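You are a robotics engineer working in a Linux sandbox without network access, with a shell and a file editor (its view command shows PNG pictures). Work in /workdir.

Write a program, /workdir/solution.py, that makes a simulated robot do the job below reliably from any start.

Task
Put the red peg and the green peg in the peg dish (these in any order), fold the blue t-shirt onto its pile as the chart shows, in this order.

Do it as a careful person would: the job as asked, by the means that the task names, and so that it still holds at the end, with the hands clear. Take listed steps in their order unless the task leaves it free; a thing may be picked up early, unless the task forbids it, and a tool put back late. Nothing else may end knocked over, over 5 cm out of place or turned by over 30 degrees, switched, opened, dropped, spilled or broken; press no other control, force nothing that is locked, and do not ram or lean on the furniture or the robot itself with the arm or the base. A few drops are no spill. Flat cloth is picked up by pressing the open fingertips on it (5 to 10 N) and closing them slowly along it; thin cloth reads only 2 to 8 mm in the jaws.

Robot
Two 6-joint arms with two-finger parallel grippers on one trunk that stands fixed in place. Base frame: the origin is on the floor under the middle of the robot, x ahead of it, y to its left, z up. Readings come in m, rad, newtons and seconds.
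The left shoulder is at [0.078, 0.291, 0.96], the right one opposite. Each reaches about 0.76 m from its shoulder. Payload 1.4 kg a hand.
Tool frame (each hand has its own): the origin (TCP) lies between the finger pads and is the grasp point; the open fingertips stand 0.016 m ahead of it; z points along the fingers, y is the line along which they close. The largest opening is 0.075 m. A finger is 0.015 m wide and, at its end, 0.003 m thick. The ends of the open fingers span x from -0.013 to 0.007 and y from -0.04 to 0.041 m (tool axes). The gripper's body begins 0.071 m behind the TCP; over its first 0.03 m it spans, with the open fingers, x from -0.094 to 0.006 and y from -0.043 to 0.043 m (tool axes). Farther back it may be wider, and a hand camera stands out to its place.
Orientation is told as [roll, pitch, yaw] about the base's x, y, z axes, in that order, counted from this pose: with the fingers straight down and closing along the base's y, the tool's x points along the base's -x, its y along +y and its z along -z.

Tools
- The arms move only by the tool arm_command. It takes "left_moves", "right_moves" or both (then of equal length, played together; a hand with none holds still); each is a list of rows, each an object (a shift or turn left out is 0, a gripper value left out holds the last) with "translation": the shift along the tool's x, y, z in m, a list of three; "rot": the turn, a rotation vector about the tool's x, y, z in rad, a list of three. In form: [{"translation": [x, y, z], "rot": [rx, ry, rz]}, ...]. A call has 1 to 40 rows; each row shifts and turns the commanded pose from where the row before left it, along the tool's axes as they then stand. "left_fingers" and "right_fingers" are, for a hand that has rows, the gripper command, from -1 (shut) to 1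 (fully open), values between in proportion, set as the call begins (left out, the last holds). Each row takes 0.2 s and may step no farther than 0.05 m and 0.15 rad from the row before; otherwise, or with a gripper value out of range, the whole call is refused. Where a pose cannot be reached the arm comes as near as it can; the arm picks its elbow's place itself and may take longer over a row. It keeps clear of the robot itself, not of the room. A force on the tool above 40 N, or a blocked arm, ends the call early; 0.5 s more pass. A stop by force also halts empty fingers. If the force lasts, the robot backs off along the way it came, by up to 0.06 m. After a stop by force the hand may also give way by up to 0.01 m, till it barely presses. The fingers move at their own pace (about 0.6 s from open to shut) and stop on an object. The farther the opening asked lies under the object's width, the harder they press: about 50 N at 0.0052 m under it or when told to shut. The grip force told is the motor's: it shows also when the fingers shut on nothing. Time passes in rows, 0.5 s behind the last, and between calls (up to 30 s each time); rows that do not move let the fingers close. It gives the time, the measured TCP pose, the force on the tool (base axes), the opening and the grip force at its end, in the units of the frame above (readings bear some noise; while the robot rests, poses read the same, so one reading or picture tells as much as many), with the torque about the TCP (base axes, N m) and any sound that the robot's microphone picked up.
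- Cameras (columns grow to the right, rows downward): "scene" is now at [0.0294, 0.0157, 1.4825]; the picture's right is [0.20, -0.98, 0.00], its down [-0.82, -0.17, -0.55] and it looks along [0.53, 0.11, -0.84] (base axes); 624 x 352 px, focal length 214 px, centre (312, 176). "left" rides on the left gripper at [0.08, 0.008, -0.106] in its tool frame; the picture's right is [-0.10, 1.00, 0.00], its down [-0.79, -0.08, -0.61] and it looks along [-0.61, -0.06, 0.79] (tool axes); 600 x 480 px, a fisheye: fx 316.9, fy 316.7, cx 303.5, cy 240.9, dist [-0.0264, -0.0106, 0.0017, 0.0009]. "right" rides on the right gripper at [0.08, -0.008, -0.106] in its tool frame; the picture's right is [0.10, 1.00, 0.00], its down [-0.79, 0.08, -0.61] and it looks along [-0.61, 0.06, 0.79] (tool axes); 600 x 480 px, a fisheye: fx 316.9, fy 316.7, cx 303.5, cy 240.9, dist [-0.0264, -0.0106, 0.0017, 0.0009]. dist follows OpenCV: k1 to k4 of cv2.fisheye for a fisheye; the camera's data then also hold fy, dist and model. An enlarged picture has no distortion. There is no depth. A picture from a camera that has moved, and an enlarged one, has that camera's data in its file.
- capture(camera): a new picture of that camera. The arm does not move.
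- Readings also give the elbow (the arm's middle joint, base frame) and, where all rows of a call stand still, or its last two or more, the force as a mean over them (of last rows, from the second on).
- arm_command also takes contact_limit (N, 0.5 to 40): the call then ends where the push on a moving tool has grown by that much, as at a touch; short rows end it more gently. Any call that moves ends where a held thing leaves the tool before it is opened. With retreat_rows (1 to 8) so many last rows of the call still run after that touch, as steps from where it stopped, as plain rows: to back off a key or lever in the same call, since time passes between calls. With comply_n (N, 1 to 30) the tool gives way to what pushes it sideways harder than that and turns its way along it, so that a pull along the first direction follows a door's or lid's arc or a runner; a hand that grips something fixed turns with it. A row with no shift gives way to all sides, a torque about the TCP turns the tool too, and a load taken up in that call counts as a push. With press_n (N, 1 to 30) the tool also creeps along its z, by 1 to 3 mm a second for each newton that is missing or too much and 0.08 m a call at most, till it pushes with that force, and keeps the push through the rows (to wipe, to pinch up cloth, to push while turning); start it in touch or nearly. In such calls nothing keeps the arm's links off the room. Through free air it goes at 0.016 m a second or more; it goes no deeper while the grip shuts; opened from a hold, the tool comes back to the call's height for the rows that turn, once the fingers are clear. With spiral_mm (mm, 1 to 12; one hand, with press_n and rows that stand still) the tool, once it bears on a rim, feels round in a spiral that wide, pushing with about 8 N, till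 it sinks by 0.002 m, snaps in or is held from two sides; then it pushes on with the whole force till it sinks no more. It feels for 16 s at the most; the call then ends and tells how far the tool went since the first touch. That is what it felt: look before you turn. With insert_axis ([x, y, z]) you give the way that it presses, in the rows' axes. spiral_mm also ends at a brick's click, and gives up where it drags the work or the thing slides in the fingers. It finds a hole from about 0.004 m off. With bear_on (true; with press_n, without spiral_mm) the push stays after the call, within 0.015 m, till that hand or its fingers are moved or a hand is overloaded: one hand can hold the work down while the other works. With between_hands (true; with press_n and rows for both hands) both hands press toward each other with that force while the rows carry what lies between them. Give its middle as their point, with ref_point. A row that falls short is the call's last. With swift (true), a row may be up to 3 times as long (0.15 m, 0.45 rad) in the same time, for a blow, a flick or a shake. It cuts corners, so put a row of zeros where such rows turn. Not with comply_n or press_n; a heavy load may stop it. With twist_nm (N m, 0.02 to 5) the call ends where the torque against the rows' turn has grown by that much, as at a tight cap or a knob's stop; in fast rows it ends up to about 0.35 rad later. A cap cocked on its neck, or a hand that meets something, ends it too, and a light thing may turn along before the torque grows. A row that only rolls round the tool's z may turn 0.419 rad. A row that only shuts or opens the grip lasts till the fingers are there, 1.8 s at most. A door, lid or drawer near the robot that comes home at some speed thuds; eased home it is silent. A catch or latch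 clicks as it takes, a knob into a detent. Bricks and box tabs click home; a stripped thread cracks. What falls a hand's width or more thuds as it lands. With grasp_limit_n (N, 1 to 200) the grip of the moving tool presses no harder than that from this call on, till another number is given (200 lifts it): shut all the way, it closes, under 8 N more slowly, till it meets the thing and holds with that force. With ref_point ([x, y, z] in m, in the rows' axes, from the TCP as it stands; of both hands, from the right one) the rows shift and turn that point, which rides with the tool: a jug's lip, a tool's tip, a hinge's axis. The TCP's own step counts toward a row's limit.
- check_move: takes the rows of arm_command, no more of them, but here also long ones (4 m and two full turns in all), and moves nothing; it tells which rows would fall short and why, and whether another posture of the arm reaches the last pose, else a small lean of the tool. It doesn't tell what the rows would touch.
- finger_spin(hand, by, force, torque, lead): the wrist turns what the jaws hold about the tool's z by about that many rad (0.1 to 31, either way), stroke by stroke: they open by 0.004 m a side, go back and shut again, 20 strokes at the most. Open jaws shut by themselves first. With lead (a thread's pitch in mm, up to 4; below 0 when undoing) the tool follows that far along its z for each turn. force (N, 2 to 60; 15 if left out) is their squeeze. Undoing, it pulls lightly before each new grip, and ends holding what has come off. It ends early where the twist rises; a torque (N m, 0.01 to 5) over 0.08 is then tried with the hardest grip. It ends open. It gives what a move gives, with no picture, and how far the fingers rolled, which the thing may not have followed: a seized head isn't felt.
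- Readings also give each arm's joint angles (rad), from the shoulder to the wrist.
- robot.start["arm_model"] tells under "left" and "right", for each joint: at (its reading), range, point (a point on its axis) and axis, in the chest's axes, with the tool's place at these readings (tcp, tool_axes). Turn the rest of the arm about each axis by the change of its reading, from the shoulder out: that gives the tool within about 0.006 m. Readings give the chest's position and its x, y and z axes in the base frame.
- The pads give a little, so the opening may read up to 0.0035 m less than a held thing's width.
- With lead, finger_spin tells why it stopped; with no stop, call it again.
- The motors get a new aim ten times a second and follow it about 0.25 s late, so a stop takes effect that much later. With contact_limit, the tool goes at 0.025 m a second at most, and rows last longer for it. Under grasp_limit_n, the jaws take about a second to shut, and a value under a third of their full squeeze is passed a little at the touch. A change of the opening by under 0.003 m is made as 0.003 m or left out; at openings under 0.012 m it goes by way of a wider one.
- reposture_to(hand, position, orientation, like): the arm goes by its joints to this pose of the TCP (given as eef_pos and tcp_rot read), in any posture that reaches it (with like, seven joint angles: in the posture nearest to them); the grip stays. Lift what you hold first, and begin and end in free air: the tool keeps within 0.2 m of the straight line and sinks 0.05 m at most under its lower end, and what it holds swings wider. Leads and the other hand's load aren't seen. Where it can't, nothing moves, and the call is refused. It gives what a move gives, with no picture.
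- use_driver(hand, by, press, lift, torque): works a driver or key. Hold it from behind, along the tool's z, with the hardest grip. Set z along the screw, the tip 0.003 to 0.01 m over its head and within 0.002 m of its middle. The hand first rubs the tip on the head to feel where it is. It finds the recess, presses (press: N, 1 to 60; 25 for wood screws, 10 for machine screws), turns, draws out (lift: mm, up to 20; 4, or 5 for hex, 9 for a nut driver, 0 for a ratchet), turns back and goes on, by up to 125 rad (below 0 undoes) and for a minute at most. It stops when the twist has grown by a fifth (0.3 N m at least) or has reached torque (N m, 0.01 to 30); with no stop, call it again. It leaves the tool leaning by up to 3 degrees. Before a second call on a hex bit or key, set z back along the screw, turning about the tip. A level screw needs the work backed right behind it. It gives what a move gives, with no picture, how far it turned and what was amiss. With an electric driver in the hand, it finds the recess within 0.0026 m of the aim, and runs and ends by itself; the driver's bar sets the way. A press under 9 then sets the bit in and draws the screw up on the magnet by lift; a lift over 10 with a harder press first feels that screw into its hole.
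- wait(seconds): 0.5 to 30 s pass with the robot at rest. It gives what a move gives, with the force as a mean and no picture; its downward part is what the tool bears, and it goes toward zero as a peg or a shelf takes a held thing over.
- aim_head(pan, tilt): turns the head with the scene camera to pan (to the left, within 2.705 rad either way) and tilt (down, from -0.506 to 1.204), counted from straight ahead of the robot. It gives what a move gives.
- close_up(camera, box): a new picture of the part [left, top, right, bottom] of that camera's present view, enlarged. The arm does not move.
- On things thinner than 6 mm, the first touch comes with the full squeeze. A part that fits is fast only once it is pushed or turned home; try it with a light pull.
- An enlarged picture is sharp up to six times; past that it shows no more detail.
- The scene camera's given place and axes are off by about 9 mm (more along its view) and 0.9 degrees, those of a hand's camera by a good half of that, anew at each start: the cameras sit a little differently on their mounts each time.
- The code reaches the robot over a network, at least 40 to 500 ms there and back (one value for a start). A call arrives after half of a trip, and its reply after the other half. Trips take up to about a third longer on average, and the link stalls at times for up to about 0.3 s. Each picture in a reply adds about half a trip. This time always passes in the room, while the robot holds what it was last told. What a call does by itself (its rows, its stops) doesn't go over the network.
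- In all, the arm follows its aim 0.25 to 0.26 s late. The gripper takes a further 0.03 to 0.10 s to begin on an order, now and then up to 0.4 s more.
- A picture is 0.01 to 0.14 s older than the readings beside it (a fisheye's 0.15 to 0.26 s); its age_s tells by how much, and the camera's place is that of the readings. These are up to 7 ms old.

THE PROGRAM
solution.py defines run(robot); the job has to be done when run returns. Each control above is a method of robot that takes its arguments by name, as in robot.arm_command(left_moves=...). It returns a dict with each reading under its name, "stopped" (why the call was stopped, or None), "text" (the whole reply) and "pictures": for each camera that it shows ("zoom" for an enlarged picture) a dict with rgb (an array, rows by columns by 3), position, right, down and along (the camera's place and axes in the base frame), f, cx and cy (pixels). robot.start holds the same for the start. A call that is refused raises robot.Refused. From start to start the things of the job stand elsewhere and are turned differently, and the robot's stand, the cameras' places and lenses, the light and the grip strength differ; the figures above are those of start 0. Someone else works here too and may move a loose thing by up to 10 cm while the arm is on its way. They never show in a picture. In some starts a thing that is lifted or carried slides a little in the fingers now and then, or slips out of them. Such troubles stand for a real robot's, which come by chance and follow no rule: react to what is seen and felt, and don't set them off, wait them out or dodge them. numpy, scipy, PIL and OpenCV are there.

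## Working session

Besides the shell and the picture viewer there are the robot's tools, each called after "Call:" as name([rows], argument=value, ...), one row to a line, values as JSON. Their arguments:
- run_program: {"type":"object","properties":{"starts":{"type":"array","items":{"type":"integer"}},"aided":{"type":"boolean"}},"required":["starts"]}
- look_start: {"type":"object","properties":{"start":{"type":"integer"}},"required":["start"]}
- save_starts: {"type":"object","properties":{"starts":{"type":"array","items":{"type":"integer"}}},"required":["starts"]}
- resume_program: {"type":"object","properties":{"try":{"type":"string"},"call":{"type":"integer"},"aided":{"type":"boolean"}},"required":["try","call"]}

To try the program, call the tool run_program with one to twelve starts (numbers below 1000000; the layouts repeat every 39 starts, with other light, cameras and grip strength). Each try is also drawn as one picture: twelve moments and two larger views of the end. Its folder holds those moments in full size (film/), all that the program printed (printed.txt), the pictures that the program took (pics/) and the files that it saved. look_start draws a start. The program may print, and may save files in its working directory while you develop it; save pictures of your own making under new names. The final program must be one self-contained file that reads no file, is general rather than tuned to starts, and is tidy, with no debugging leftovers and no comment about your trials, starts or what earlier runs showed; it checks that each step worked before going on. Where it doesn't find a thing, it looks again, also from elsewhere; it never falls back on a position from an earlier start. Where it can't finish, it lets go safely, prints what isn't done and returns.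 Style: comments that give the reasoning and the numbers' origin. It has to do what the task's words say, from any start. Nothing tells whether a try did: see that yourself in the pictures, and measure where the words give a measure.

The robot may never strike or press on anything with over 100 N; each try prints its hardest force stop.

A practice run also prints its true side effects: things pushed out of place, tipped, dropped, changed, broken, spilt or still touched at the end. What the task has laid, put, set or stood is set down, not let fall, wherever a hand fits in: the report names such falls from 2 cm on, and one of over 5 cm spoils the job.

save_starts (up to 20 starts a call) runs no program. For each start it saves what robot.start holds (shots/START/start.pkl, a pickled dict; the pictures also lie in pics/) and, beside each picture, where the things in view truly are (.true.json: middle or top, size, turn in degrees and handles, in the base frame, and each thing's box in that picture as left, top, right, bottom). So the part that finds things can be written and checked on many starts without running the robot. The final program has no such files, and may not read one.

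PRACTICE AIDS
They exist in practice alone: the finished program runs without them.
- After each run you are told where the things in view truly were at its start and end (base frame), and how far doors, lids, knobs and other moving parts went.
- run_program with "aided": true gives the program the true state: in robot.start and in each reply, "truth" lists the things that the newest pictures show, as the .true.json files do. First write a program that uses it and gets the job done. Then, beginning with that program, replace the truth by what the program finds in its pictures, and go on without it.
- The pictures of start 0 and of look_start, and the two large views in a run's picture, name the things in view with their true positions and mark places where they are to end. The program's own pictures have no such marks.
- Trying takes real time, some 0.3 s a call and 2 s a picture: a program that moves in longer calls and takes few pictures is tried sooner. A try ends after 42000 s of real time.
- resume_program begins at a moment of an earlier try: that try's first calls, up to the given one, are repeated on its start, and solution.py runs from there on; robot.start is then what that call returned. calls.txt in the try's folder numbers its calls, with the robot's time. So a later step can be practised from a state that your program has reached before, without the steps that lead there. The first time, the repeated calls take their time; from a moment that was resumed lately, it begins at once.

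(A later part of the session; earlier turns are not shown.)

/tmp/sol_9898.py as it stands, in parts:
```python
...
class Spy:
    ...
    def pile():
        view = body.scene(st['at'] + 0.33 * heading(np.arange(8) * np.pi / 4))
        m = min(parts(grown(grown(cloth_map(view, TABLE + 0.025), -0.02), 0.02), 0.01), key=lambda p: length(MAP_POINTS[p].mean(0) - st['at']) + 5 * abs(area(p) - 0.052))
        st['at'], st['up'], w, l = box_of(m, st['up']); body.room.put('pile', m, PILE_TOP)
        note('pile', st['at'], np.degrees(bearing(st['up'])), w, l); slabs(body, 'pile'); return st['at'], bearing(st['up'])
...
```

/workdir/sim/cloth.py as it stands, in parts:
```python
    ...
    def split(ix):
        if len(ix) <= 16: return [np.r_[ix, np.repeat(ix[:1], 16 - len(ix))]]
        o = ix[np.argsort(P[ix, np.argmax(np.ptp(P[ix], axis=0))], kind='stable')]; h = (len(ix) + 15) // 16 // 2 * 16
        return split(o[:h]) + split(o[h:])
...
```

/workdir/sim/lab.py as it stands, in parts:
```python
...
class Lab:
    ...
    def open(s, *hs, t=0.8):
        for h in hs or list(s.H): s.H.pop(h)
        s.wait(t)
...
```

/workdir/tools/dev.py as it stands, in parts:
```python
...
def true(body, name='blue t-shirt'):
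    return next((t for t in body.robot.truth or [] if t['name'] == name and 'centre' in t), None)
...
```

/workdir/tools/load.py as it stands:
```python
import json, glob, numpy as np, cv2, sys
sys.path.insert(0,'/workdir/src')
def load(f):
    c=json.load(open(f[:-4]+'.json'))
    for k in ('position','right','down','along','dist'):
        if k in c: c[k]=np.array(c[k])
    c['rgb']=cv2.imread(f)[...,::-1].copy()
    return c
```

Call:
run_program(starts=[195,197,207,211,213,221,222,223,226,229,230,233], aided=true)

```text
start 195: the program ran to its end; ended at 231 s after 168 calls; force stops 0; side effects: gw peg dish was pushed out of place; gw tee is still touched; picture: runs/042_start195/film.png
truly, at the start (base frame, m): peg middle [0.525, 0.136, 0.748], turned 1.0 degrees; peg dish top [0.528, 0.279, 0.744], turned -62.0 degrees; peg middle [0.42, -0.25, 0.748], turned 101.0 degrees; blue t-shirt middle [0.592, -0.115, 0.766], its own corners (two of the hem, then the upper outer ends) [[0.608, -0.125, 0.741], [0.586, -0.062, 0.741], [0.571, -0.023, 0.745], [0.643, -0.2, 0.741]], the middle of its top edge [0.613, -0.002, 0.741], 24% lying open; peg dish middle [0.528, 0.279, 0.755], turned -62.0 degrees; folded blue t-shirt middle [0.603, -0.374, 0.771], turned -88.0 degrees; folded blue t-shirt middle [0.614, -0.38, 0.75], turned -90.0 degrees
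truly, at the end (base frame, m): peg middle [0.474, 0.404, 0.752], turned -54.0 degrees; peg dish top [0.461, 0.383, 0.744], turned -55.0 degrees; peg middle [0.448, 0.381, 0.752], turned 133.0 degrees; blue t-shirt middle [0.428, 0.037, 0.759], its own corners (two of the hem, then the upper outer ends) [[0.408, 0.135, 0.782], [0.451, -0.091, 0.749], [0.469, -0.085, 0.741], [0.479, 0.154, 0.745]], the middle of its top edge [0.461, 0.098, 0.745], 28% lying open; peg dish middle [0.461, 0.383, 0.755], turned -55.0 degrees; folded blue t-shirt middle [0.603, -0.374, 0.771], turned -88.0 degrees; folded blue t-shirt middle [0.614, -0.38, 0.75], turned -90.0 degrees

start 197: the program ran to its end; ended at 234 s after 173 calls; force stops 0; side effects: gw tee pile was pushed out of place; gw tee is still touched; picture: runs/042_start197/film.png
truly, at the start (base frame, m): peg middle [0.312, 0.27, 0.748], turned -15.0 degrees; peg dish top [0.48, 0.43, 0.744], turned -90.0 degrees; peg middle [0.446, -0.081, 0.748], turned 12.0 degrees; blue t-shirt middle [0.461, 0.1, 0.766], its own corners (two of the hem, then the upper outer ends) [[0.479, 0.093, 0.741], [0.446, 0.151, 0.741], [0.424, 0.187, 0.745], [0.526, 0.025, 0.741]], the middle of its top edge [0.463, 0.215, 0.741], 24% lying open; folded blue t-shirt middle [0.463, -0.336, 0.771], turned -86.0 degrees; peg dish middle [0.48, 0.43, 0.755], turned -90.0 degrees; folded blue t-shirt middle [0.476, -0.341, 0.75], turned -88.0 degrees
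truly, at the end (base frame, m): peg middle [0.473, 0.456, 0.752], turned -176.0 degrees; blue t-shirt middle [0.417, -0.03, 0.749], its own corners (two of the hem, then the upper outer ends) [[0.447, -0.238, 0.742], [0.334, -0.165, 0.775], [0.466, 0.091, 0.747], [0.638, 0.013, 0.744]], the middle of its top edge [0.431, 0.151, 0.742], 63% lying open; folded blue t-shirt middle [0.464, -0.392, 0.771], turned -85.0 degrees; folded blue t-shirt middle [0.477, -0.396, 0.75], turned -88.0 degrees; peg dish middle [0.48, 0.43, 0.755], turned -90.0 degrees

start 207: the program ran to its end; ended at 358 s after 252 calls; force stops 1, the hardest at 40 N; side effects: gw tee pile was pushed out of place; gw tee is still touched; picture: runs/042_start207/film.png
truly, at the start (base frame, m): peg middle [0.214, 0.17, 0.748], turned 175.0 degrees; peg dish top [0.304, 0.388, 0.744], turned 138.0 degrees; peg middle [0.24, -0.188, 0.748], turned -69.0 degrees; blue t-shirt middle [0.402, 0.115, 0.766], its own corners (two of the hem, then the upper outer ends) [[0.417, 0.104, 0.741], [0.402, 0.169, 0.741], [0.393, 0.21, 0.745], [0.442, 0.025, 0.741]], the middle of its top edge [0.437, 0.225, 0.741], 24% lying open; folded blue t-shirt middle [0.412, -0.123, 0.771], turned -83.0 degrees; peg dish middle [0.304, 0.388, 0.755], turned 138.0 degrees; folded blue t-shirt middle [0.425, -0.125, 0.75], turned -86.0 degrees
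truly, at the end (base frame, m): peg middle [0.314, 0.371, 0.752], turned -135.0 degrees; peg dish top [0.304, 0.388, 0.744], turned 138.0 degrees; peg middle [0.182, -0.197, 0.748], turned -62.0 degrees; blue t-shirt middle [0.509, -0.014, 1.062], its own corners (two of the hem, then the upper outer ends) [[0.526, -0.207, 1.242], [0.512, -0.212, 1.007], [0.488, -0.008, 0.797], [0.525, 0.166, 1.235]], the middle of its top edge [0.518, 0.144, 0.992], 13% lying open

start 211: the program ran to its end; ended at 315 s after 196 calls; force stops 0; side effects: gw peg dish was pushed out of place; gw tee pile was pushed out of place; gw tee is still touched; picture: runs/042_start211/film.png
truly, at the start (base frame, m): peg middle [0.349, 0.275, 0.748], turned -48.0 degrees; peg dish top [0.403, 0.107, 0.744], turned -28.0 degrees; peg middle [0.394, -0.322, 0.748], turned -155.0 degrees; blue t-shirt middle [0.432, -0.194, 0.766], its own corners (two of the hem, then the upper outer ends) [[0.449, -0.202, 0.741], [0.422, -0.141, 0.741], [0.404, -0.103, 0.745], [0.489, -0.274, 0.741]], the middle of its top edge [0.445, -0.08, 0.741], 24% lying open; peg dish middle [0.403, 0.107, 0.755], turned -28.0 degrees; folded blue t-shirt middle [0.454, -0.548, 0.771], turned -90.0 degrees; folded blue t-shirt middle [0.465, -0.557, 0.75], turned -92.0 degrees
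truly, at the end (base frame, m): peg middle [0.541, 0.352, 0.752], turned -119.0 degrees; peg dish top [0.53, 0.366, 0.744], turned -26.0 degrees; peg middle [0.513, 0.367, 0.752], turned -103.0 degrees; blue t-shirt middle [0.416, -0.234, 0.975], its own corners (two of the hem, then the upper outer ends) [[0.329, -0.248, 0.998], [0.423, -0.195, 1.242], [0.437, -0.185, 0.882], [0.524, -0.254, 0.773]], the middle of its top edge [0.33, -0.276, 0.824], 15% lying open; folded blue t-shirt middle [0.442, -0.488, 0.771], turned -90.0 degrees; folded blue t-shirt middle [0.452, -0.496, 0.75], turned -93.0 degrees

start 213: the program ran to its end; ended at 256 s after 175 calls; force stops 0; side effects: gw tee pile was pushed out of place; gw tee is still touched; picture: runs/042_start213/film.png
truly, at the start (base frame, m): peg middle [0.203, 0.459, 0.748], turned 16.0 degrees; peg dish top [0.38, 0.53, 0.744], turned -90.0 degrees; peg middle [0.206, -0.065, 0.748], turned 122.0 degrees; blue t-shirt middle [0.41, 0.108, 0.766], its own corners (two of the hem, then the upper outer ends) [[0.427, 0.099, 0.741], [0.401, 0.161, 0.741], [0.384, 0.199, 0.745], [0.465, 0.026, 0.741]], the middle of its top edge [0.425, 0.222, 0.741], 24% lying open; peg dish middle [0.38, 0.53, 0.755], turned -90.0 degrees; folded blue t-shirt middle [0.416, -0.143, 0.771], turned -73.0 degrees; folded blue t-shirt middle [0.43, -0.143, 0.75], turned -76.0 degrees
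truly, at the end (base frame, m): peg dish top [0.38, 0.534, 0.744], turned -90.0 degrees; peg middle [0.37, 0.559, 0.752], turned 175.0 degrees; blue t-shirt middle [0.372, 0.073, 0.754], its own corners (two of the hem, then the upper outer ends) [[0.422, 0.1, 0.777], [0.324, 0.106, 0.78], [0.437, 0.096, 0.744], [0.419, 0.062, 0.762]], the middle of its top edge [0.378, 0.18, 0.742], 25% lying open; folding chart middle [0.746, 0.052, 0.873], turned -81.0 degrees; peg dish middle [0.38, 0.534, 0.755], turned -90.0 degrees

start 221: the program ran to its end; ended at 204 s after 121 calls; force stops 0; side effects: gw tee pile was pushed out of place; gw tee is still touched; picture: runs/042_start221/film.png
truly, at the start (base frame, m): peg middle [0.337, 0.217, 0.748], turned 143.0 degrees; peg dish top [0.419, 0.389, 0.744], turned -38.0 degrees; peg middle [0.362, 0.063, 0.748], turned 81.0 degrees; blue t-shirt middle [0.523, 0.063, 0.766], its own corners (two of the hem, then the upper outer ends) [[0.539, 0.053, 0.741], [0.517, 0.116, 0.741], [0.502, 0.155, 0.745], [0.574, -0.022, 0.741]], the middle of its top edge [0.545, 0.176, 0.741], 24% lying open; peg dish middle [0.419, 0.389, 0.755], turned -38.0 degrees; folded blue t-shirt middle [0.462, -0.251, 0.771], turned -77.0 degrees; folded blue t-shirt middle [0.475, -0.25, 0.75], turned -79.0 degrees
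truly, at the end (base frame, m): peg middle [0.404, 0.378, 0.752], turned 136.0 degrees; peg dish top [0.42, 0.391, 0.744], turned -39.0 degrees; peg middle [0.437, 0.404, 0.752], turned 131.0 degrees; blue t-shirt middle [0.353, 0.028, 0.767], its own corners (two of the hem, then the upper outer ends) [[0.396, 0.0, 0.746], [0.343, 0.021, 0.793], [0.366, 0.093, 0.777], [0.478, 0.016, 0.741]], the middle of its top edge [0.287, 0.15, 0.745], 25% lying open; folded blue t-shirt middle [0.47, -0.405, 0.771], turned -77.0 degrees; peg dish middle [0.42, 0.391, 0.755], turned -39.0 degrees; folded blue t-shirt middle [0.483, -0.403, 0.75], turned -80.0 degrees; folding chart middle [0.87, 0.201, 0.873], turned -96.0 degrees

start 222: the program ran to its end; ended at 233 s after 162 calls; force stops 0; side effects: gw tee pile was pushed out of place; gw tee is still touched; picture: runs/042_start222/film.png
truly, at the start (base frame, m): peg middle [0.293, 0.205, 0.748], turned -89.0 degrees; peg dish top [0.48, 0.38, 0.744], turned -90.0 degrees; peg middle [0.305, -0.292, 0.748], turned -67.0 degrees; blue t-shirt middle [0.456, 0.034, 0.766], its own corners (two of the hem, then the upper outer ends) [[0.472, 0.024, 0.741], [0.45, 0.087, 0.741], [0.435, 0.126, 0.745], [0.507, -0.051, 0.741]], the middle of its top edge [0.477, 0.147, 0.741], 24% lying open; folded blue t-shirt middle [0.508, -0.268, 0.771], turned -111.0 degrees; folded blue t-shirt middle [0.514, -0.275, 0.75], turned -114.0 degrees; peg dish middle [0.48, 0.38, 0.755], turned -90.0 degrees
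truly, at the end (base frame, m): peg middle [0.472, 0.405, 0.752], turned 2.0 degrees; peg dish top [0.48, 0.38, 0.744], turned -90.0 degrees; peg middle [0.476, 0.364, 0.752], turned 7.0 degrees; blue t-shirt middle [0.303, -0.076, 0.76], its own corners (two of the hem, then the upper outer ends) [[0.376, 0.058, 0.742], [0.278, 0.124, 0.76], [0.382, -0.097, 0.741], [0.395, -0.2, 0.741]], the middle of its top edge [0.298, -0.267, 0.822], 38% lying open; folded blue t-shirt middle [0.504, -0.411, 0.771], turned -111.0 degrees; folded blue t-shirt middle [0.509, -0.417, 0.75], turned -113.0 degrees

start 223: the program ran to its end; ended at 221 s after 133 calls; force stops 0; side effects: gw tee is still touched; picture: runs/042_start223/film.png
truly, at the start (base frame, m): peg middle [0.342, 0.282, 0.748], turned 41.0 degrees; peg dish top [0.53, 0.38, 0.744], turned -90.0 degrees; peg middle [0.356, -0.228, 0.748], turned 123.0 degrees; blue t-shirt middle [0.514, 0.058, 0.766], its own corners (two of the hem, then the upper outer ends) [[0.533, 0.057, 0.741], [0.485, 0.103, 0.741], [0.454, 0.132, 0.745], [0.597, 0.005, 0.741]], the middle of its top edge [0.483, 0.169, 0.741], 24% lying open; peg dish middle [0.53, 0.38, 0.755], turned -90.0 degrees
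truly, at the end (base frame, m): peg middle [0.53, 0.389, 0.752], turned -4.0 degrees; peg dish top [0.528, 0.373, 0.744], turned -90.0 degrees; peg middle [0.524, 0.35, 0.752], turned 172.0 degrees; blue t-shirt middle [0.339, 0.062, 0.755], its own corners (two of the hem, then the upper outer ends) [[0.269, 0.008, 0.668], [0.326, -0.156, 0.75], [0.496, -0.066, 0.741], [0.337, 0.266, 0.833]], the middle of its top edge [0.417, 0.182, 0.744], 50% lying open; peg dish middle [0.528, 0.373, 0.755], turned -90.0 degrees; folded blue t-shirt middle [0.643, -0.362, 0.771], turned -80.0 degrees; folded blue t-shirt middle [0.656, -0.361, 0.75], turned -83.0 degrees; folding chart middle [0.878, 0.082, 0.873], turned -78.0 degrees

start 226: the program ran to its end; ended at 253 s after 170 calls; force stops 0; side effects: gw tee pile was pushed out of place; gw tee is still touched; picture: runs/042_start226/film.png
truly, at the start (base frame, m): peg middle [0.355, 0.331, 0.748], turned -139.0 degrees; peg dish top [0.411, 0.55, 0.744], turned -131.0 degrees; peg middle [0.477, -0.014, 0.748], turned 83.0 degrees; blue t-shirt middle [0.556, 0.15, 0.766], its own corners (two of the hem, then the upper outer ends) [[0.574, 0.146, 0.741], [0.532, 0.198, 0.741], [0.505, 0.23, 0.745], [0.632, 0.088, 0.741]], the middle of its top edge [0.538, 0.264, 0.741], 24% lying open; folded blue t-shirt middle [0.513, -0.254, 0.771], turned -112.0 degrees; folded blue t-shirt middle [0.519, -0.261, 0.75], turned -115.0 degrees; peg dish middle [0.411, 0.55, 0.755], turned -131.0 degrees
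truly, at the end (base frame, m): peg middle [0.394, 0.535, 0.752], turned 141.0 degrees; peg middle [0.418, 0.57, 0.752], turned 136.0 degrees; blue t-shirt middle [0.389, 0.108, 0.751], its own corners (two of the hem, then the upper outer ends) [[0.309, 0.163, 0.754], [0.299, 0.108, 0.746], [0.354, 0.175, 0.746], [0.382, 0.077, 0.747]], the middle of its top edge [0.28, 0.109, 0.742], 27% lying open; peg dish middle [0.412, 0.551, 0.755], turned -131.0 degrees

start 229: the program ran to its end; ended at 246 s after 174 calls; force stops 0; side effects: gw tee pile was pushed out of place; picture: runs/042_start229/film.png
truly, at the start (base frame, m): peg middle [0.373, 0.312, 0.748], turned 176.0 degrees; peg dish top [0.53, 0.53, 0.744], turned -90.0 degrees; peg middle [0.363, 0.021, 0.748], turned -121.0 degrees; blue t-shirt middle [0.545, 0.198, 0.766], its own corners (two of the hem, then the upper outer ends) [[0.564, 0.195, 0.741], [0.52, 0.246, 0.741], [0.492, 0.277, 0.745], [0.623, 0.138, 0.741]], the middle of its top edge [0.524, 0.312, 0.741], 24% lying open; folded blue t-shirt middle [0.569, -0.102, 0.771], turned -104.0 degrees; folded blue t-shirt middle [0.577, -0.113, 0.75], turned -106.0 degrees; peg dish middle [0.53, 0.53, 0.755], turned -90.0 degrees
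truly, at the end (base frame, m): peg middle [0.531, 0.508, 0.752], turned -178.0 degrees; blue t-shirt middle [0.373, 0.124, 0.752], its own corners (two of the hem, then the upper outer ends) [[0.316, 0.217, 0.772], [0.271, 0.125, 0.755], [0.354, 0.195, 0.745], [0.366, 0.101, 0.762]], the middle of its top edge [0.263, 0.157, 0.731], 27% lying open

start 230: the program ran to its end; ended at 246 s after 175 calls; force stops 0; side effects: gw tee pile was pushed out of place; gw tee is still touched; picture: runs/042_start230/film.png
truly, at the start (base frame, m): peg middle [0.393, 0.521, 0.748], turned 55.0 degrees; peg dish top [0.53, 0.43, 0.744], turned -90.0 degrees; peg middle [0.498, -0.102, 0.748], turned 87.0 degrees; blue t-shirt middle [0.486, 0.079, 0.766], its own corners (two of the hem, then the upper outer ends) [[0.504, 0.072, 0.741], [0.47, 0.13, 0.741], [0.448, 0.166, 0.745], [0.553, 0.006, 0.741]], the middle of its top edge [0.485, 0.194, 0.741], 24% lying open; folded blue t-shirt middle [0.565, -0.337, 0.771], turned -59.0 degrees; folded blue t-shirt middle [0.577, -0.342, 0.75], turned -62.0 degrees; peg dish middle [0.53, 0.43, 0.755], turned -90.0 degrees
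truly, at the end (base frame, m): peg middle [0.525, 0.448, 0.752], turned 2.0 degrees; peg dish top [0.53, 0.43, 0.744], turned -90.0 degrees; peg middle [0.53, 0.409, 0.752], turned 6.0 degrees; blue t-shirt middle [0.531, 0.008, 1.078], its own corners (two of the hem, then the upper outer ends) [[0.524, 0.174, 0.875], [0.547, -0.121, 0.887], [0.555, -0.146, 1.219], [0.54, 0.14, 1.192]], the middle of its top edge [0.586, -0.009, 1.135], 18% lying open

start 233: the program ran to its end; ended at 302 s after 218 calls; force stops 0; side effects: gw peg dish was pushed out of place; gw tee is still touched; picture: runs/042_start233/film.png
truly, at the start (base frame, m): peg middle [0.257, -0.106, 0.748], turned 66.0 degrees; peg dish top [0.43, 0.28, 0.744], turned -90.0 degrees; peg middle [0.382, -0.269, 0.748], turned -4.0 degrees; blue t-shirt middle [0.429, -0.063, 0.766], its own corners (two of the hem, then the upper outer ends) [[0.447, -0.068, 0.741], [0.408, -0.014, 0.741], [0.382, 0.02, 0.745], [0.502, -0.13, 0.741]], the middle of its top edge [0.417, 0.051, 0.741], 24% lying open; folded blue t-shirt middle [0.446, -0.42, 0.771], turned -88.0 degrees; folded blue t-shirt middle [0.457, -0.427, 0.75], turned -91.0 degrees; peg dish middle [0.43, 0.28, 0.755], turned -90.0 degrees
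truly, at the end (base frame, m): peg middle [0.423, 0.381, 0.752], turned 178.0 degrees; peg dish top [0.435, 0.363, 0.744], turned -93.0 degrees; peg middle [0.431, 0.339, 0.752], turned 1.0 degrees; blue t-shirt middle [0.54, 0.011, 1.142], its own corners (two of the hem, then the upper outer ends) [[0.497, 0.029, 1.169], [0.531, 0.202, 1.244], [0.528, 0.102, 0.93], [0.561, -0.185, 1.181]], the middle of its top edge [0.544, -0.129, 1.057], 25% lying open
```

```bash
cd /workdir; cp -r runs/042_start* keep/; python /tmp/flow.py keep/042_start*; for d in keep/042_start*; do echo $d; tail -2 $d/log.txt | cut -c1-200; done
```

```text
195 stage@67 (46,-) (38,38) SWAP (37,30) DIAG (34,27) CUFF (30,42) CUFF (34,53) DIAG (34,45) CUFF (42,42) end 230.7
197 stage@45 (49,-) (42,42) CUFF (30,27) re(30,34) END 
   116[side a118 c37 UP 144,164] (23,34) re(30,34) 
   138[side a88 c36 DOWN 50,98] (34,49) re(30,46) re(30,38) 
   166[mess a78 c32 UP 26,84] (-,46) (42,30) CUFF (34,38) END 
   221[side a116 c39 UP 150,133] (34,34) end 234.5
207 PEGS FAILED  stage@182 (-,137) (38,30) CUFF (160,163) END 
   252[side a132 c40 UP 149,172] (104,106) re(32,108) re(32,108) 
   281[side a102 c40 DOWN 72,76 *] 
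   281[side a102 c40 DOWN 72,77 *] (29,30) re(29,30) re(167,30) FAR BOX !the sides are not folded in neatly! BOX !the sides are not folded in neatly! BOX !the sides are not folded in neatly! (40,-) (36,150) DIAG (36,38) DIAG end 357.5
211 stage@45 (-,42) (38,40) CUFF (19,40) re(29,40) re(30,40) END 
   145[side a138 c42 UP 169,157] (40,40) 
   165[side a114 c42 DOWN 89,93 *] 
   165[side a114 c42 DOWN 90,93 *] (32,36) FAR BOX (51,38) BOX (42,57) on pile: pil (57,-) (36,-) end 315.1
213 stage@44 (29,-) re(43,-) (43,35) SWAP (43,41) CUFF (38,38) END 
   145[side a121 c38 UP 155,153] (35,38) 
   163[side a88 c37 DOWN 75,73] (35,61) re(29,43) 
   188[side a98 c41 UP 80,77] (35,35) 
   207[side a103 c40 DOWN 96,82 *] 
   207[side a103 c40 DOWN 96,82 *] (35,38) FAR BOX (41,20) re(32,52) end 255.8
221 stage@47 (38,-) (38,42) DIAG (26,32) re(38,32) CUFF (29,42) re(26,42) re(35,42) DIAG (29,38) DIAG end 203.3
222 stage@60 (-,41) (32,39) CUFF (29,37) re(29,32) re(29,32) END 
   141[mess a120 c37 UP 176,152] (37,-) (34,41) DIAG (0,37) re(26,37) re(24,37) DIAG (24,41) DIAG end 232.9
223 stage@76 (53,-) (41,58) DIAG (41,46) DIAG (36,43) DIAG (43,36) DIAG (41,50) SWAP end 220.8
226 stage@44 (46,-) (40,42) DIAG (40,40) DIAG (36,40) CUFF (36,40) END 
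   161[side a130 c42 DOWN 164,130] (36,42) 
   180[side a108 c42 UP 83,77] (32,28) re(32,36) 
   205[side a110 c42 DOWN 98,81 *] 
   205[side a110 c42 DOWN 98,80 *] (30,32) FAR BOX (32,36) end 253.4
229 stage@41 (49,-) (41,43) DIAG (40,41) DIAG (36,40) CUFF (40,40) END 
   155[side a128 c41 DOWN 163,136] (38,38) 
   173[side a110 c41 UP 105,73] (36,38) 
   192[side a109 c41 DOWN 102,85 *] 
   192[side a109 c41 DOWN 102,85 *] (31,32) FAR BOX (43,43) end 245.7
230 stage@72 (45,-) (35,38) SWAP (35,29) re(35,32) DIAG (45,29) CUFF (32,48) CUFF (35,29) re(32,45) CUFF (42,48) end 246.1
233 stage@57 (-,34) (47,31) CUFF (40,43) END 
   134[side a133 c41 UP 159,162] (37,37) 
   151[side a107 c41 DOWN 85,86 *] 
   151[side a107 c40 DOWN 85,86 *] (34,37) FAR BOX (47,34) BOX (47,50) on pile: pil (50,-) !the cloth is out of reach! !the cloth is out of reach! !the cloth is out of reach! !the cloth is out of reach! (25,-) re(34,-) (31,43) end 302.0
keep/042_start195
TimeoutError: dev cap

keep/042_start197
TimeoutError: dev cap

keep/042_start207
TimeoutError: dev cap

keep/042_start211
TimeoutError: dev cap

keep/042_start213
TimeoutError: dev cap

keep/042_start221
TimeoutError: dev cap

keep/042_start222
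TimeoutError: dev cap

keep/042_start223
TimeoutError: dev cap

keep/042_start226
TimeoutError: dev cap

keep/042_start229
TimeoutError: dev cap

keep/042_start230
TimeoutError: dev cap

keep/042_start233
TimeoutError: dev cap
```

```bash
cd /workdir; grep -h "on pile:\|package \[" keep/042_start{211,233}/log.txt | cut -c1-330; python - <<'EOF'
import re,glob
for pat in ('040','041','042'):
  for d in sorted(glob.glob(f'keep/{pat}_start*')):
    L=[(float(m[1]) if m[1]!='None' else None,float(m[2])) for m in re.finditer(r'^ *\d+ t=(\S+) cpu \S+ real (\d+)',open(d+'/log.txt').read(),re.M)]
    t=max(a for a,b in L if a); tot=sum(b for a,b in L)
    # speed by thirds of real time
    c=0;last=0;marks=[];k=1
    for a,b in L:
        c+=b
        if a: last=a
        while c>=k*1800: marks.append(int(last)); k+=1
    print(d[5:],t,int(tot),round(tot/t,1),marks)
EOF
```

```text
   # package [0.4   0.061] 81.8067 size 0.1902 0.2052 fill 0.9959
   # package [0.392 0.093] 174.8434 size 0.1845 0.2199 fill 0.9967
   # package [0.392 0.093] 174.8434 size 0.1845 0.2199 fill 0.9966
   # on pile: pile [ 0.401 -0.172] 6.2872 box [ 0.008 -0.012] -5.7296 0.208 0.2393 fill 0.9626 suns [(array([ 0.001, -0.018]), np.float64(-0.2623864597845169))]
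   # package [0.398 0.056] 83.4683 size 0.192 0.2125 fill 0.9882
   # package [0.397 0.104] 177.1352 size 0.1884 0.2214 fill 0.9879
   # package [0.397 0.104] 177.1352 size 0.1884 0.2215 fill 0.9875
   # on pile: pile [ 0.413 -0.185] 10.3323 box [ 0.001 -0.009] -6.3025 0.1974 0.2248 fill 0.9734 suns [(array([-0.008, -0.018]), np.float64(-0.21514448382561957))]
040_start117 430.2 9143 21.3 [140, 191, 265, 347, 424]
040_start118 461.1 9168 19.9 [132, 205, 264, 340, 454]
040_start120 451.3 9217 20.4 [133, 217, 292, 368, 441]
040_start122 449.7 9234 20.5 [121, 194, 259, 346, 434]
040_start123 410.7 9245 22.5 [128, 197, 248, 322, 393]
040_start126 515.4 9913 19.2 [130, 196, 272, 367, 451]
040_start127 417.7 9141 21.9 [119, 191, 252, 333, 413]
040_start130 485.2 9705 20.0 [131, 197, 281, 379, 443]
040_start131 313.2 5674 18.1 [127, 211, 284]
040_start134 462.4 9229 20.0 [143, 214, 296, 387, 456]
040_start138 374.7 9162 24.5 [116, 171, 233, 307, 369]
040_start149 559.4 9222 16.5 [237, 307, 398, 482, 549]
041_start160 447.4 7904 17.7 [159, 243, 321, 406]
041_start163 370.2 9025 24.4 [139, 213, 269, 328, 370]
041_start164 407.3 8930 21.9 [142, 218, 298, 359]
041_start167 426.0 8291 19.5 [158, 251, 321, 392]
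041_start171 384.1 9052 23.6 [133, 203, 285, 337, 384]
041_start175 284.3 5042 17.7 [130, 214]
041_start176 407.7 8979 22.0 [140, 206, 290, 353]
041_start180 418.9 8942 21.3 [148, 232, 288, 356]
041_start181 311.7 6016 19.3 [114, 198, 285]
041_start186 405.7 9152 22.6 [125, 205, 274, 340, 405]
041_start192 499.3 9852 19.7 [148, 232, 295, 366, 441]
041_start193 391.1 9874 25.2 [110, 195, 268, 307, 347]
042_start195 230.7 9432 40.9 [108, 141, 169, 195, 219]
042_start197 234.5 9501 40.5 [83, 133, 158, 184, 221]
042_start207 357.5 10294 28.8 [202, 245, 272, 300, 333]
042_start211 315.1 10398 33.0 [100, 145, 180, 212, 262]
042_start213 255.8 10453 40.9 [87, 117, 154, 182, 222]
042_start221 203.3 9468 46.6 [91, 123, 153, 172, 195]
042_start222 232.9 9436 40.5 [103, 154, 176, 197, 227]
042_start223 220.8 9506 43.1 [107, 138, 161, 184, 212]
042_start226 253.4 10418 41.1 [86, 118, 148, 184, 219]
042_start229 245.7 10312 42.0 [81, 115, 140, 170, 221]
042_start230 246.1 9448 38.4 [127, 157, 179, 202, 232]
042_start233 302.0 10330 34.2 [108, 166, 199, 230, 260]
```

```bash
cd /workdir; python tools/pick.py view/a.png 1 211:200:275:'pinched|package|ONPILE' 233:180:260:'pinched|package|ONPILE'; cat tools/pick.py
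```

```text
8
# pick.py out scale start:t0:t1:tags ... : chosen moments, larger
import sys,re; sys.path.insert(0,'/workdir/tools')
from turns import *
import glob
W,H=336,285; tiles=[]
for a in sys.argv[3:]:
    s,t0,t1,flt=a.split(':'); d=sorted(glob.glob(f'/workdir/keep/*start{s}'))[-1]; last=None
    for it in items(d):
        if float(t0)<=it['t']<=float(t1) and re.fullmatch(flt,it['tag']) and (it['t'],it['tag'])!=last:
            last=(it['t'],it['tag'])
            if it['tag'] in('lie','pick','strip'):
                im=top(it,W,H,570)
                m=re.search(r"own_corners': (\[\[.*?\]\])",it['true'])
                for k,c in enumerate(eval(m.group(1)) if m else []): cv2.circle(im,(int(W/2-c[1]*570),int(H-(c[0]-0.2)*570)),4,(0,255,0) if k<2 else (255,0,255),2)
            else: im=cv2.resize(cv2.imread(it['f'])[:,104:520],(W,H),interpolation=cv2.INTER_AREA)
            for c,w in (((0,0,0),3),((0,255,255),1)): cv2.putText(im,f"{s}:{it['t']:.0f} {it['tag']}",(2,14),0,0.5,c,w)
            tiles.append(im)
sc=float(sys.argv[2]); sheet_=prog.sheet; sheet_(tiles,int(1350/W/sc),sys.argv[1],sc); print(len(tiles))
```

View /workdir/view/a.png

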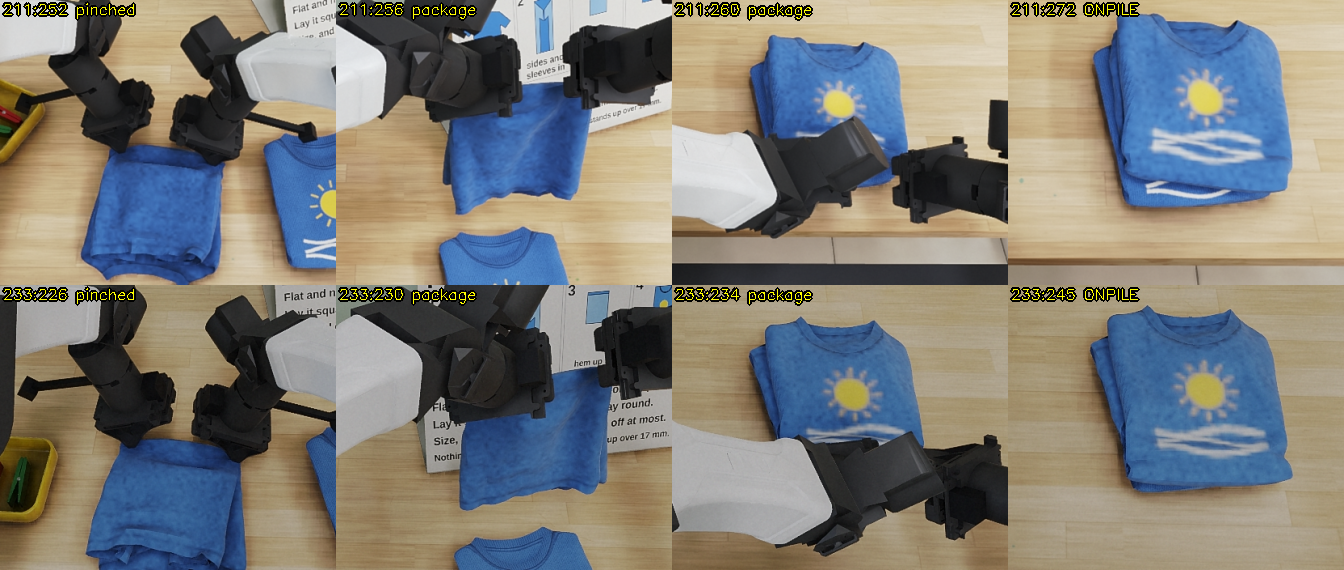

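```bash
cd /workdir; for s in 211 233; do grep -n "TRUE pinched\|TRUE package\|TRUE ONPILE\|# TRUE \[\|# ends\|# hung 0\|# pile \[\|# shift\|# box\|# reads" keep/042_start$s/log.txt | tail -16 | cut -c1-420; echo; done; ls keep/042_start211/pics | tail -30 | tr '\n' ' '; cat /tmp/tq.py | head -30
```

```text
588:   # shift [-0.016 -0.005] misfit 0.0289
592:   # shift [-0.022 -0.001] misfit 0.0231
605:   # reads 0.0042 0.0057
606:   # hung 0.1999 spread 0.1435 points {np.int64(0): array([0.493, 0.156]), np.int64(1): array([0.476, 0.01 ])}
608:   # TRUE pinched {'own_corners': [[0.296, 0.131, 0.745], [0.296, 0.085, 0.744], [0.342, 0.145, 0.745], [0.409, 0.117, 0.765]], 'neck': [0.277, 0.103, 0.742], 'lies_open': 0.26, 'top_z': 0.774, 'size': None, 'centre': [0.387, 0.093, 0.751], 'yaw': None} tips [0.477 0.151 0.748] [0.454 0.009 0.747]
615:   # TRUE package {'own_corners': [[0.524, -0.11, 0.814], [0.532, -0.203, 0.84], [0.553, -0.124, 0.87], [0.52, -0.126, 0.926]], 'neck': [0.543, -0.173, 0.809], 'lies_open': 0.09, 'top_z': 1.036, 'size': None, 'centre': [0.536, -0.161, 0.925], 'yaw': None} tips [ 0.533 -0.092  1.02 ] [ 0.539 -0.227  1.018]
624:   # TRUE package {'own_corners': [[0.496, -0.114, 0.793], [0.474, -0.228, 0.791], [0.452, -0.151, 0.802], [0.394, -0.145, 0.789]], 'neck': [0.507, -0.194, 0.783], 'lies_open': 0.28, 'top_z': 0.819, 'size': None, 'centre': [0.394, -0.183, 0.793], 'yaw': None} tips [ 0.308 -0.124  0.807] [ 0.306 -0.253  0.8  ]
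625:   # ends [ 0.291 -0.117  0.794] [ 0.297 -0.257  0.794]
642:   # TRUE []
656:   # TRUE ONPILE {'own_corners': [[0.497, -0.114, 0.793], [0.474, -0.228, 0.791], [0.455, -0.153, 0.801], [0.394, -0.145, 0.789]], 'neck': [0.509, -0.195, 0.783], 'lies_open': 0.29, 'top_z': 0.817, 'size': None, 'centre': [0.395, -0.183, 0.793], 'yaw': None} tips [0.164 0.476 1.022] [ 0.165 -0.473  1.021]
665:   # shift [-0.006 -0.011] misfit 0.0
674:   # reads 0.0057 0.0749
695:   # pile [ 0.401 -0.172] 6.2872 misfit 0.0042
719:   # pile [ 0.451 -0.5  ] -1.591 misfit 0.0054
730:   # shift [-0.016 -0.011] misfit 0.0237
739:   # reads 0.0036 0.0749

608:   # reads 0.0047 0.005
609:   # hung 0.2015 spread 0.1533 points {np.int64(0): array([0.496, 0.173]), np.int64(1): array([0.483, 0.023])}
611:   # TRUE pinched {'own_corners': [[0.318, 0.187, 0.751], [0.316, 0.123, 0.749], [0.36, 0.178, 0.746], [0.418, 0.115, 0.763]], 'neck': [0.295, 0.122, 0.742], 'lies_open': 0.27, 'top_z': 0.773, 'size': None, 'centre': [0.409, 0.127, 0.751], 'yaw': None} tips [0.496 0.191 0.746] [0.477 0.039 0.743]
618:   # TRUE package {'own_corners': [[0.548, -0.089, 0.832], [0.554, -0.178, 0.845], [0.563, -0.108, 0.869], [0.537, -0.149, 0.92]], 'neck': [0.582, -0.167, 0.812], 'lies_open': 0.09, 'top_z': 1.044, 'size': None, 'centre': [0.558, -0.143, 0.931], 'yaw': None} tips [ 0.544 -0.068  1.022] [ 0.573 -0.216  1.019]
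627:   # TRUE package {'own_corners': [[0.495, -0.086, 0.786], [0.492, -0.196, 0.791], [0.47, -0.131, 0.799], [0.421, -0.169, 0.786]], 'neck': [0.529, -0.181, 0.784], 'lies_open': 0.29, 'top_z': 0.816, 'size': None, 'centre': [0.41, -0.171, 0.795], 'yaw': None} tips [ 0.315 -0.114  0.804] [ 0.334 -0.26   0.792]
628:   # ends [ 0.308 -0.107  0.794] [ 0.335 -0.264  0.794]
645:   # TRUE [('peg di', [0.435, 0.363, 0.755], -93.0)]
659:   # TRUE ONPILE {'own_corners': [[0.495, -0.086, 0.786], [0.492, -0.195, 0.791], [0.471, -0.131, 0.799], [0.421, -0.169, 0.786]], 'neck': [0.529, -0.181, 0.784], 'lies_open': 0.3, 'top_z': 0.815, 'size': None, 'centre': [0.41, -0.171, 0.794], 'yaw': None} tips [0.161 0.474 1.025] [ 0.164 -0.473  1.024]
668:   # shift [0.004 0.018] misfit 0.0
677:   # reads 0.005 0.0747
698:   # pile [ 0.413 -0.187] 10.3323 misfit 0.0045
722:   # pile [ 0.43 -0.43] -1.843 misfit 0.0043
745:   # shift [-0.01  0.01] misfit 0.0275
754:   # reads 0.0025 0.0747
787:   # shift [0.008 0.019] misfit 0.0155
796:   # reads 0.0031 0.0043

188_zoom.json 188_zoom.png 190_zoom.json 190_zoom.png 191_left.json 191_left.png 192_right.json 192_right.png 194_zoom.json 194_zoom.png 197_left.json 197_left.png 198_right.json 198_right.png 202_left.json 202_left.png 203_right.json 203_right.png 205_zoom.json 205_zoom.png 207_left.json 207_left.png 216_zoom.json 216_zoom.png 223_zoom.json 223_zoom.png 224_zoom.json 224_zoom.png 226_left.json 226_left.png import sys,re,glob,cv2,types,numpy as np
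sys.path.insert(0,'/workdir/tools'); import prog
from load import load
G=globals(); prog.use(G,'h'); N=[]
def note(*a): N.append(a)
CAM={0:([0.08,0.008,-0.106],[[-0.10,1,0],[-0.79,-0.08,-0.61],[-0.61,-0.06,0.79]]),1:([0.08,-0.008,-0.106],[[0.10,1,0],[-0.79,0.08,-0.61],[-0.61,0.06,0.79]])}
def pose_of(p,h):
    A=np.array([p[k] for k in('right','down','along')]); B=np.array(CAM[h][1]); U,_,V=np.linalg.svd(A.T@B); R=U@V
    return p['position']-R@CAM[h][0]+TIP*R[:,2],R
tiles=[]
for d in sys.argv[1:]:
    s=d.split('start')[1]; L=open(d+'/log.txt').read().split('\n')
    if not any('TRUE pinched' in l for l in L): continue
    caps=[(i,l.split('camera=')[1].split()[0]) for i,l in enumerate(L) if re.match(r' *\d+ t=.* (capture|close_up) camera=',l)]
    end=next(i for i,l in enumerate(L) if 'TRUE pinched' in l); beg=max(i for i,l in enumerate(L[:end]) if '# box' in l)
    zooms=[i for i,l in enumerate(L) if re.match(r' *\d+ t=.* close_up',l)]; zf=sorted(glob.glob(d+'/pics/*zoom.png'))
    k=max(k for k,i in enumerate(zooms) if i<beg and any('# package' in l for l in L[i:i+4]))
    v=View(load(zf[k])); mid=np.array([float(x) for x in re.search(r'\[(.*?)\]',L[beg]).group(1).split()])
    cloth=min(parts(cloth_map(v,TABLE+0.012),0.006),key=lambda m:length(MAP_POINTS[m].mean(0)-mid))
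    for h,name in enumerate(HANDS):
        idx=[i for i,c in caps if c==name]; fs=sorted(glob.glob(d+f'/pics/*_{name}.png'))[-len(idx):]
        point=next(np.array([float(x) for x in re.search(r'\[(.*?)\]',l).group(1).split()]) for l in L[beg:end] if f'hover {h}' in l)
        sh=[(np.array([float(x) for x in re.search(r'\[(.*?)\]',L[i-1]).group(1).split()])) for i,l in enumerate(L[:end]) if f'# hover {h}' in l]
        mounts=[np.array([float(x) for x in re.search(r'\[(.*?)\]',l).group(1).split()])/1000 for l in L[:end] if f'# mount {h}' in l]
        guess=np.median(sh[-6:-1],0); out=[]
        for k,i in enumerate(idx):
            if not beg<i<end: continue
            p=load(fs[k]); tip,R=pose_of(p,h)
            b=Body.__new__(Body); b.pose=lambda hh:(tip,R); b.opening=lambda hh:0.004 if out else 0.04; b.mounts={h:list(mounts)}; b.offset=lambda hh:guess
            view=b._correct_mount(h,View(p)); b.hand_view=lambda hh:view; b.room=types.SimpleNamespace(blocks={'pile':(np.ones(MAP_SHAPE),0)})
```

```bash
cd /workdir; cat > /tmp/op.py <<'EOF'
import re,glob,numpy as np
np.set_printoptions(precision=3,suppress=True,linewidth=200)
num=lambda s:np.array([float(x) for x in re.findall(r'-?\d+\.?\d*',s)])
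for d in sorted(glob.glob('keep/0[34]*')):
    L=open(d+'/log.txt').read().split('\n')
    k=next((i for i,l in enumerate(L) if '# on pile:' in l),None)
    if k is None: continue
    on=L[k]; pile=num(on.split('pile',2)[2].split('box')[0])
    t=eval(next(l for l in L[k::-1] if 'TRUE ONPILE' in l).split('ONPILE')[1].split(' tips')[0])
    tr=[l for l in L[:k] if '# TRUE [' in l and 'folded' in l]
    ends=[num(l) for l in L[:k] if '# ends' in l]; tips=[num(l.split('tips')[1]) for l in L[:k] if 'TRUE package' in l]
    pin=[l for l in L[:k] if 'TRUE pinched' in l][-1]; pt=eval(pin.split('pinched')[1].split(' tips')[0]); ptips=num(pin.split('tips')[1])
    pk=[num(l.split('#')[1]) for l in L[:k] if '# package [' in l][-1]
    pts=num([l for l in L[:k] if '# hung 0' in l and 'points' in l][-1].split('points')[1].replace('np.int64(0)','').replace('np.int64(1)',''))
    bias=pk[:2]-np.array(pt['centre'][:2])
    ang=lambda a,b:np.degrees(np.arctan2(b[0]-a[0],a[1]-b[1]))
    c=np.array(t['centre'][:2]); n=np.array(t['neck'][:2]); a=np.radians(pile[2]); R=np.array([[np.cos(a),np.sin(a)],[-np.sin(a),np.cos(a)]])
    pn=np.array(pt['neck'][:2])-np.array(pt['centre'][:2]); b=np.radians(pk[2]); skew=np.degrees(np.arctan2(pn[1],pn[0]))%360-pk[2]%360
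    print(d[5:],'pile',pile,'head-true(pack)',bias,'centre rel',R@(c+bias-pile[:2]),'neck rel',R@(n+bias-pile[:2]),'neck skew before %.0f'%skew,
      '| hands: ends %.1f hang %.1f final %.1f pinch %.1f pack %.1f'%(ang(ends[-1][:2],ends[-1][3:5]),ang(tips[-2][:2],tips[-2][3:5]),ang(tips[-1][:2],tips[-1][3:5]),ang(ptips[:2],ptips[3:5]),pk[2]%360-180),'final-ends',(tips[-1]-ends[-1])[[0,1,3,4]],'| box',on.split('box')[1][:28],'sun',num(on.split('suns')[1].replace('float64',''))[:3])
    if tr: print('     ',tr[-1][:200])
EOF
python /tmp/op.py
```

```text
039_start79 pile [ 0.471 -0.186  8.83 ] head-true(pack) [-0.004  0.   ] centre rel [-0.017  0.007] neck rel [0.122 0.006] neck skew before 4 | hands: ends 10.1 hang 12.2 final 9.3 pinch -1.9 pack -5.2 final-ends [ 0.005 -0.007  0.001  0.004] | box  [ 0.012 -0.002] -5.7296 0.2 sun [-0.003 -0.03   0.013]
039_start81 pile [ 0.388 -0.181 -1.338] head-true(pack) [-0.003  0.005] centre rel [-0.002 -0.008] neck rel [ 0.113 -0.01 ] neck skew before -1 | hands: ends -3.6 hang -3.1 final -2.3 pinch 7.6 pack 7.4 final-ends [ 0.009 -0.01   0.013  0.004] | box  [ 0.012 -0.006] -1.1459 0.1 sun [ 0.002  0.007 -0.013]
         # TRUE [('peg di', [0.36, 0.422, 0.755], -180.0), ('folded', [0.383, -0.188, 0.771], -91.0)]
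039_start85 pile [ 0.485 -0.193 12.761] head-true(pack) [0.01  0.007] centre rel [-0.007 -0.005] neck rel [ 0.112 -0.009] neck skew before -0 | hands: ends 12.8 hang 14.2 final 10.9 pinch 9.1 pack 7.4 final-ends [ 0.008 -0.007  0.001  0.002] | box  [ 0.007 -0.005] -0.573 0.19 sun [-0.002  0.011 -0.036]
040_start126 pile [ 0.417 -0.146 -7.016] head-true(pack) [0.004 0.006] centre rel [-0.023  0.016] neck rel [0.093 0.047] neck skew before -0 | hands: ends -4.8 hang -3.5 final -4.1 pinch -2.6 pack -3.4 final-ends [ 0.007 -0.001  0.009  0.002] | box  [0.002 0.008] 5.7296 0.1894 sun [-0.005  0.011  0.236]Traceback (most recent call last):
  File "/tmp/op.py", line 12, in <module>
    pin=[l for l in L[:k] if 'TRUE pinched' in l][-1]; pt=eval(pin.split('pinched')[1].split(' tips')[0]); ptips=num(pin.split('tips')[1])
        ~~~~~~~~~~~~~~~~~~~~~~~~~~~~~~~~~~~~~~~~~^^^^
IndexError: list index out of range
```

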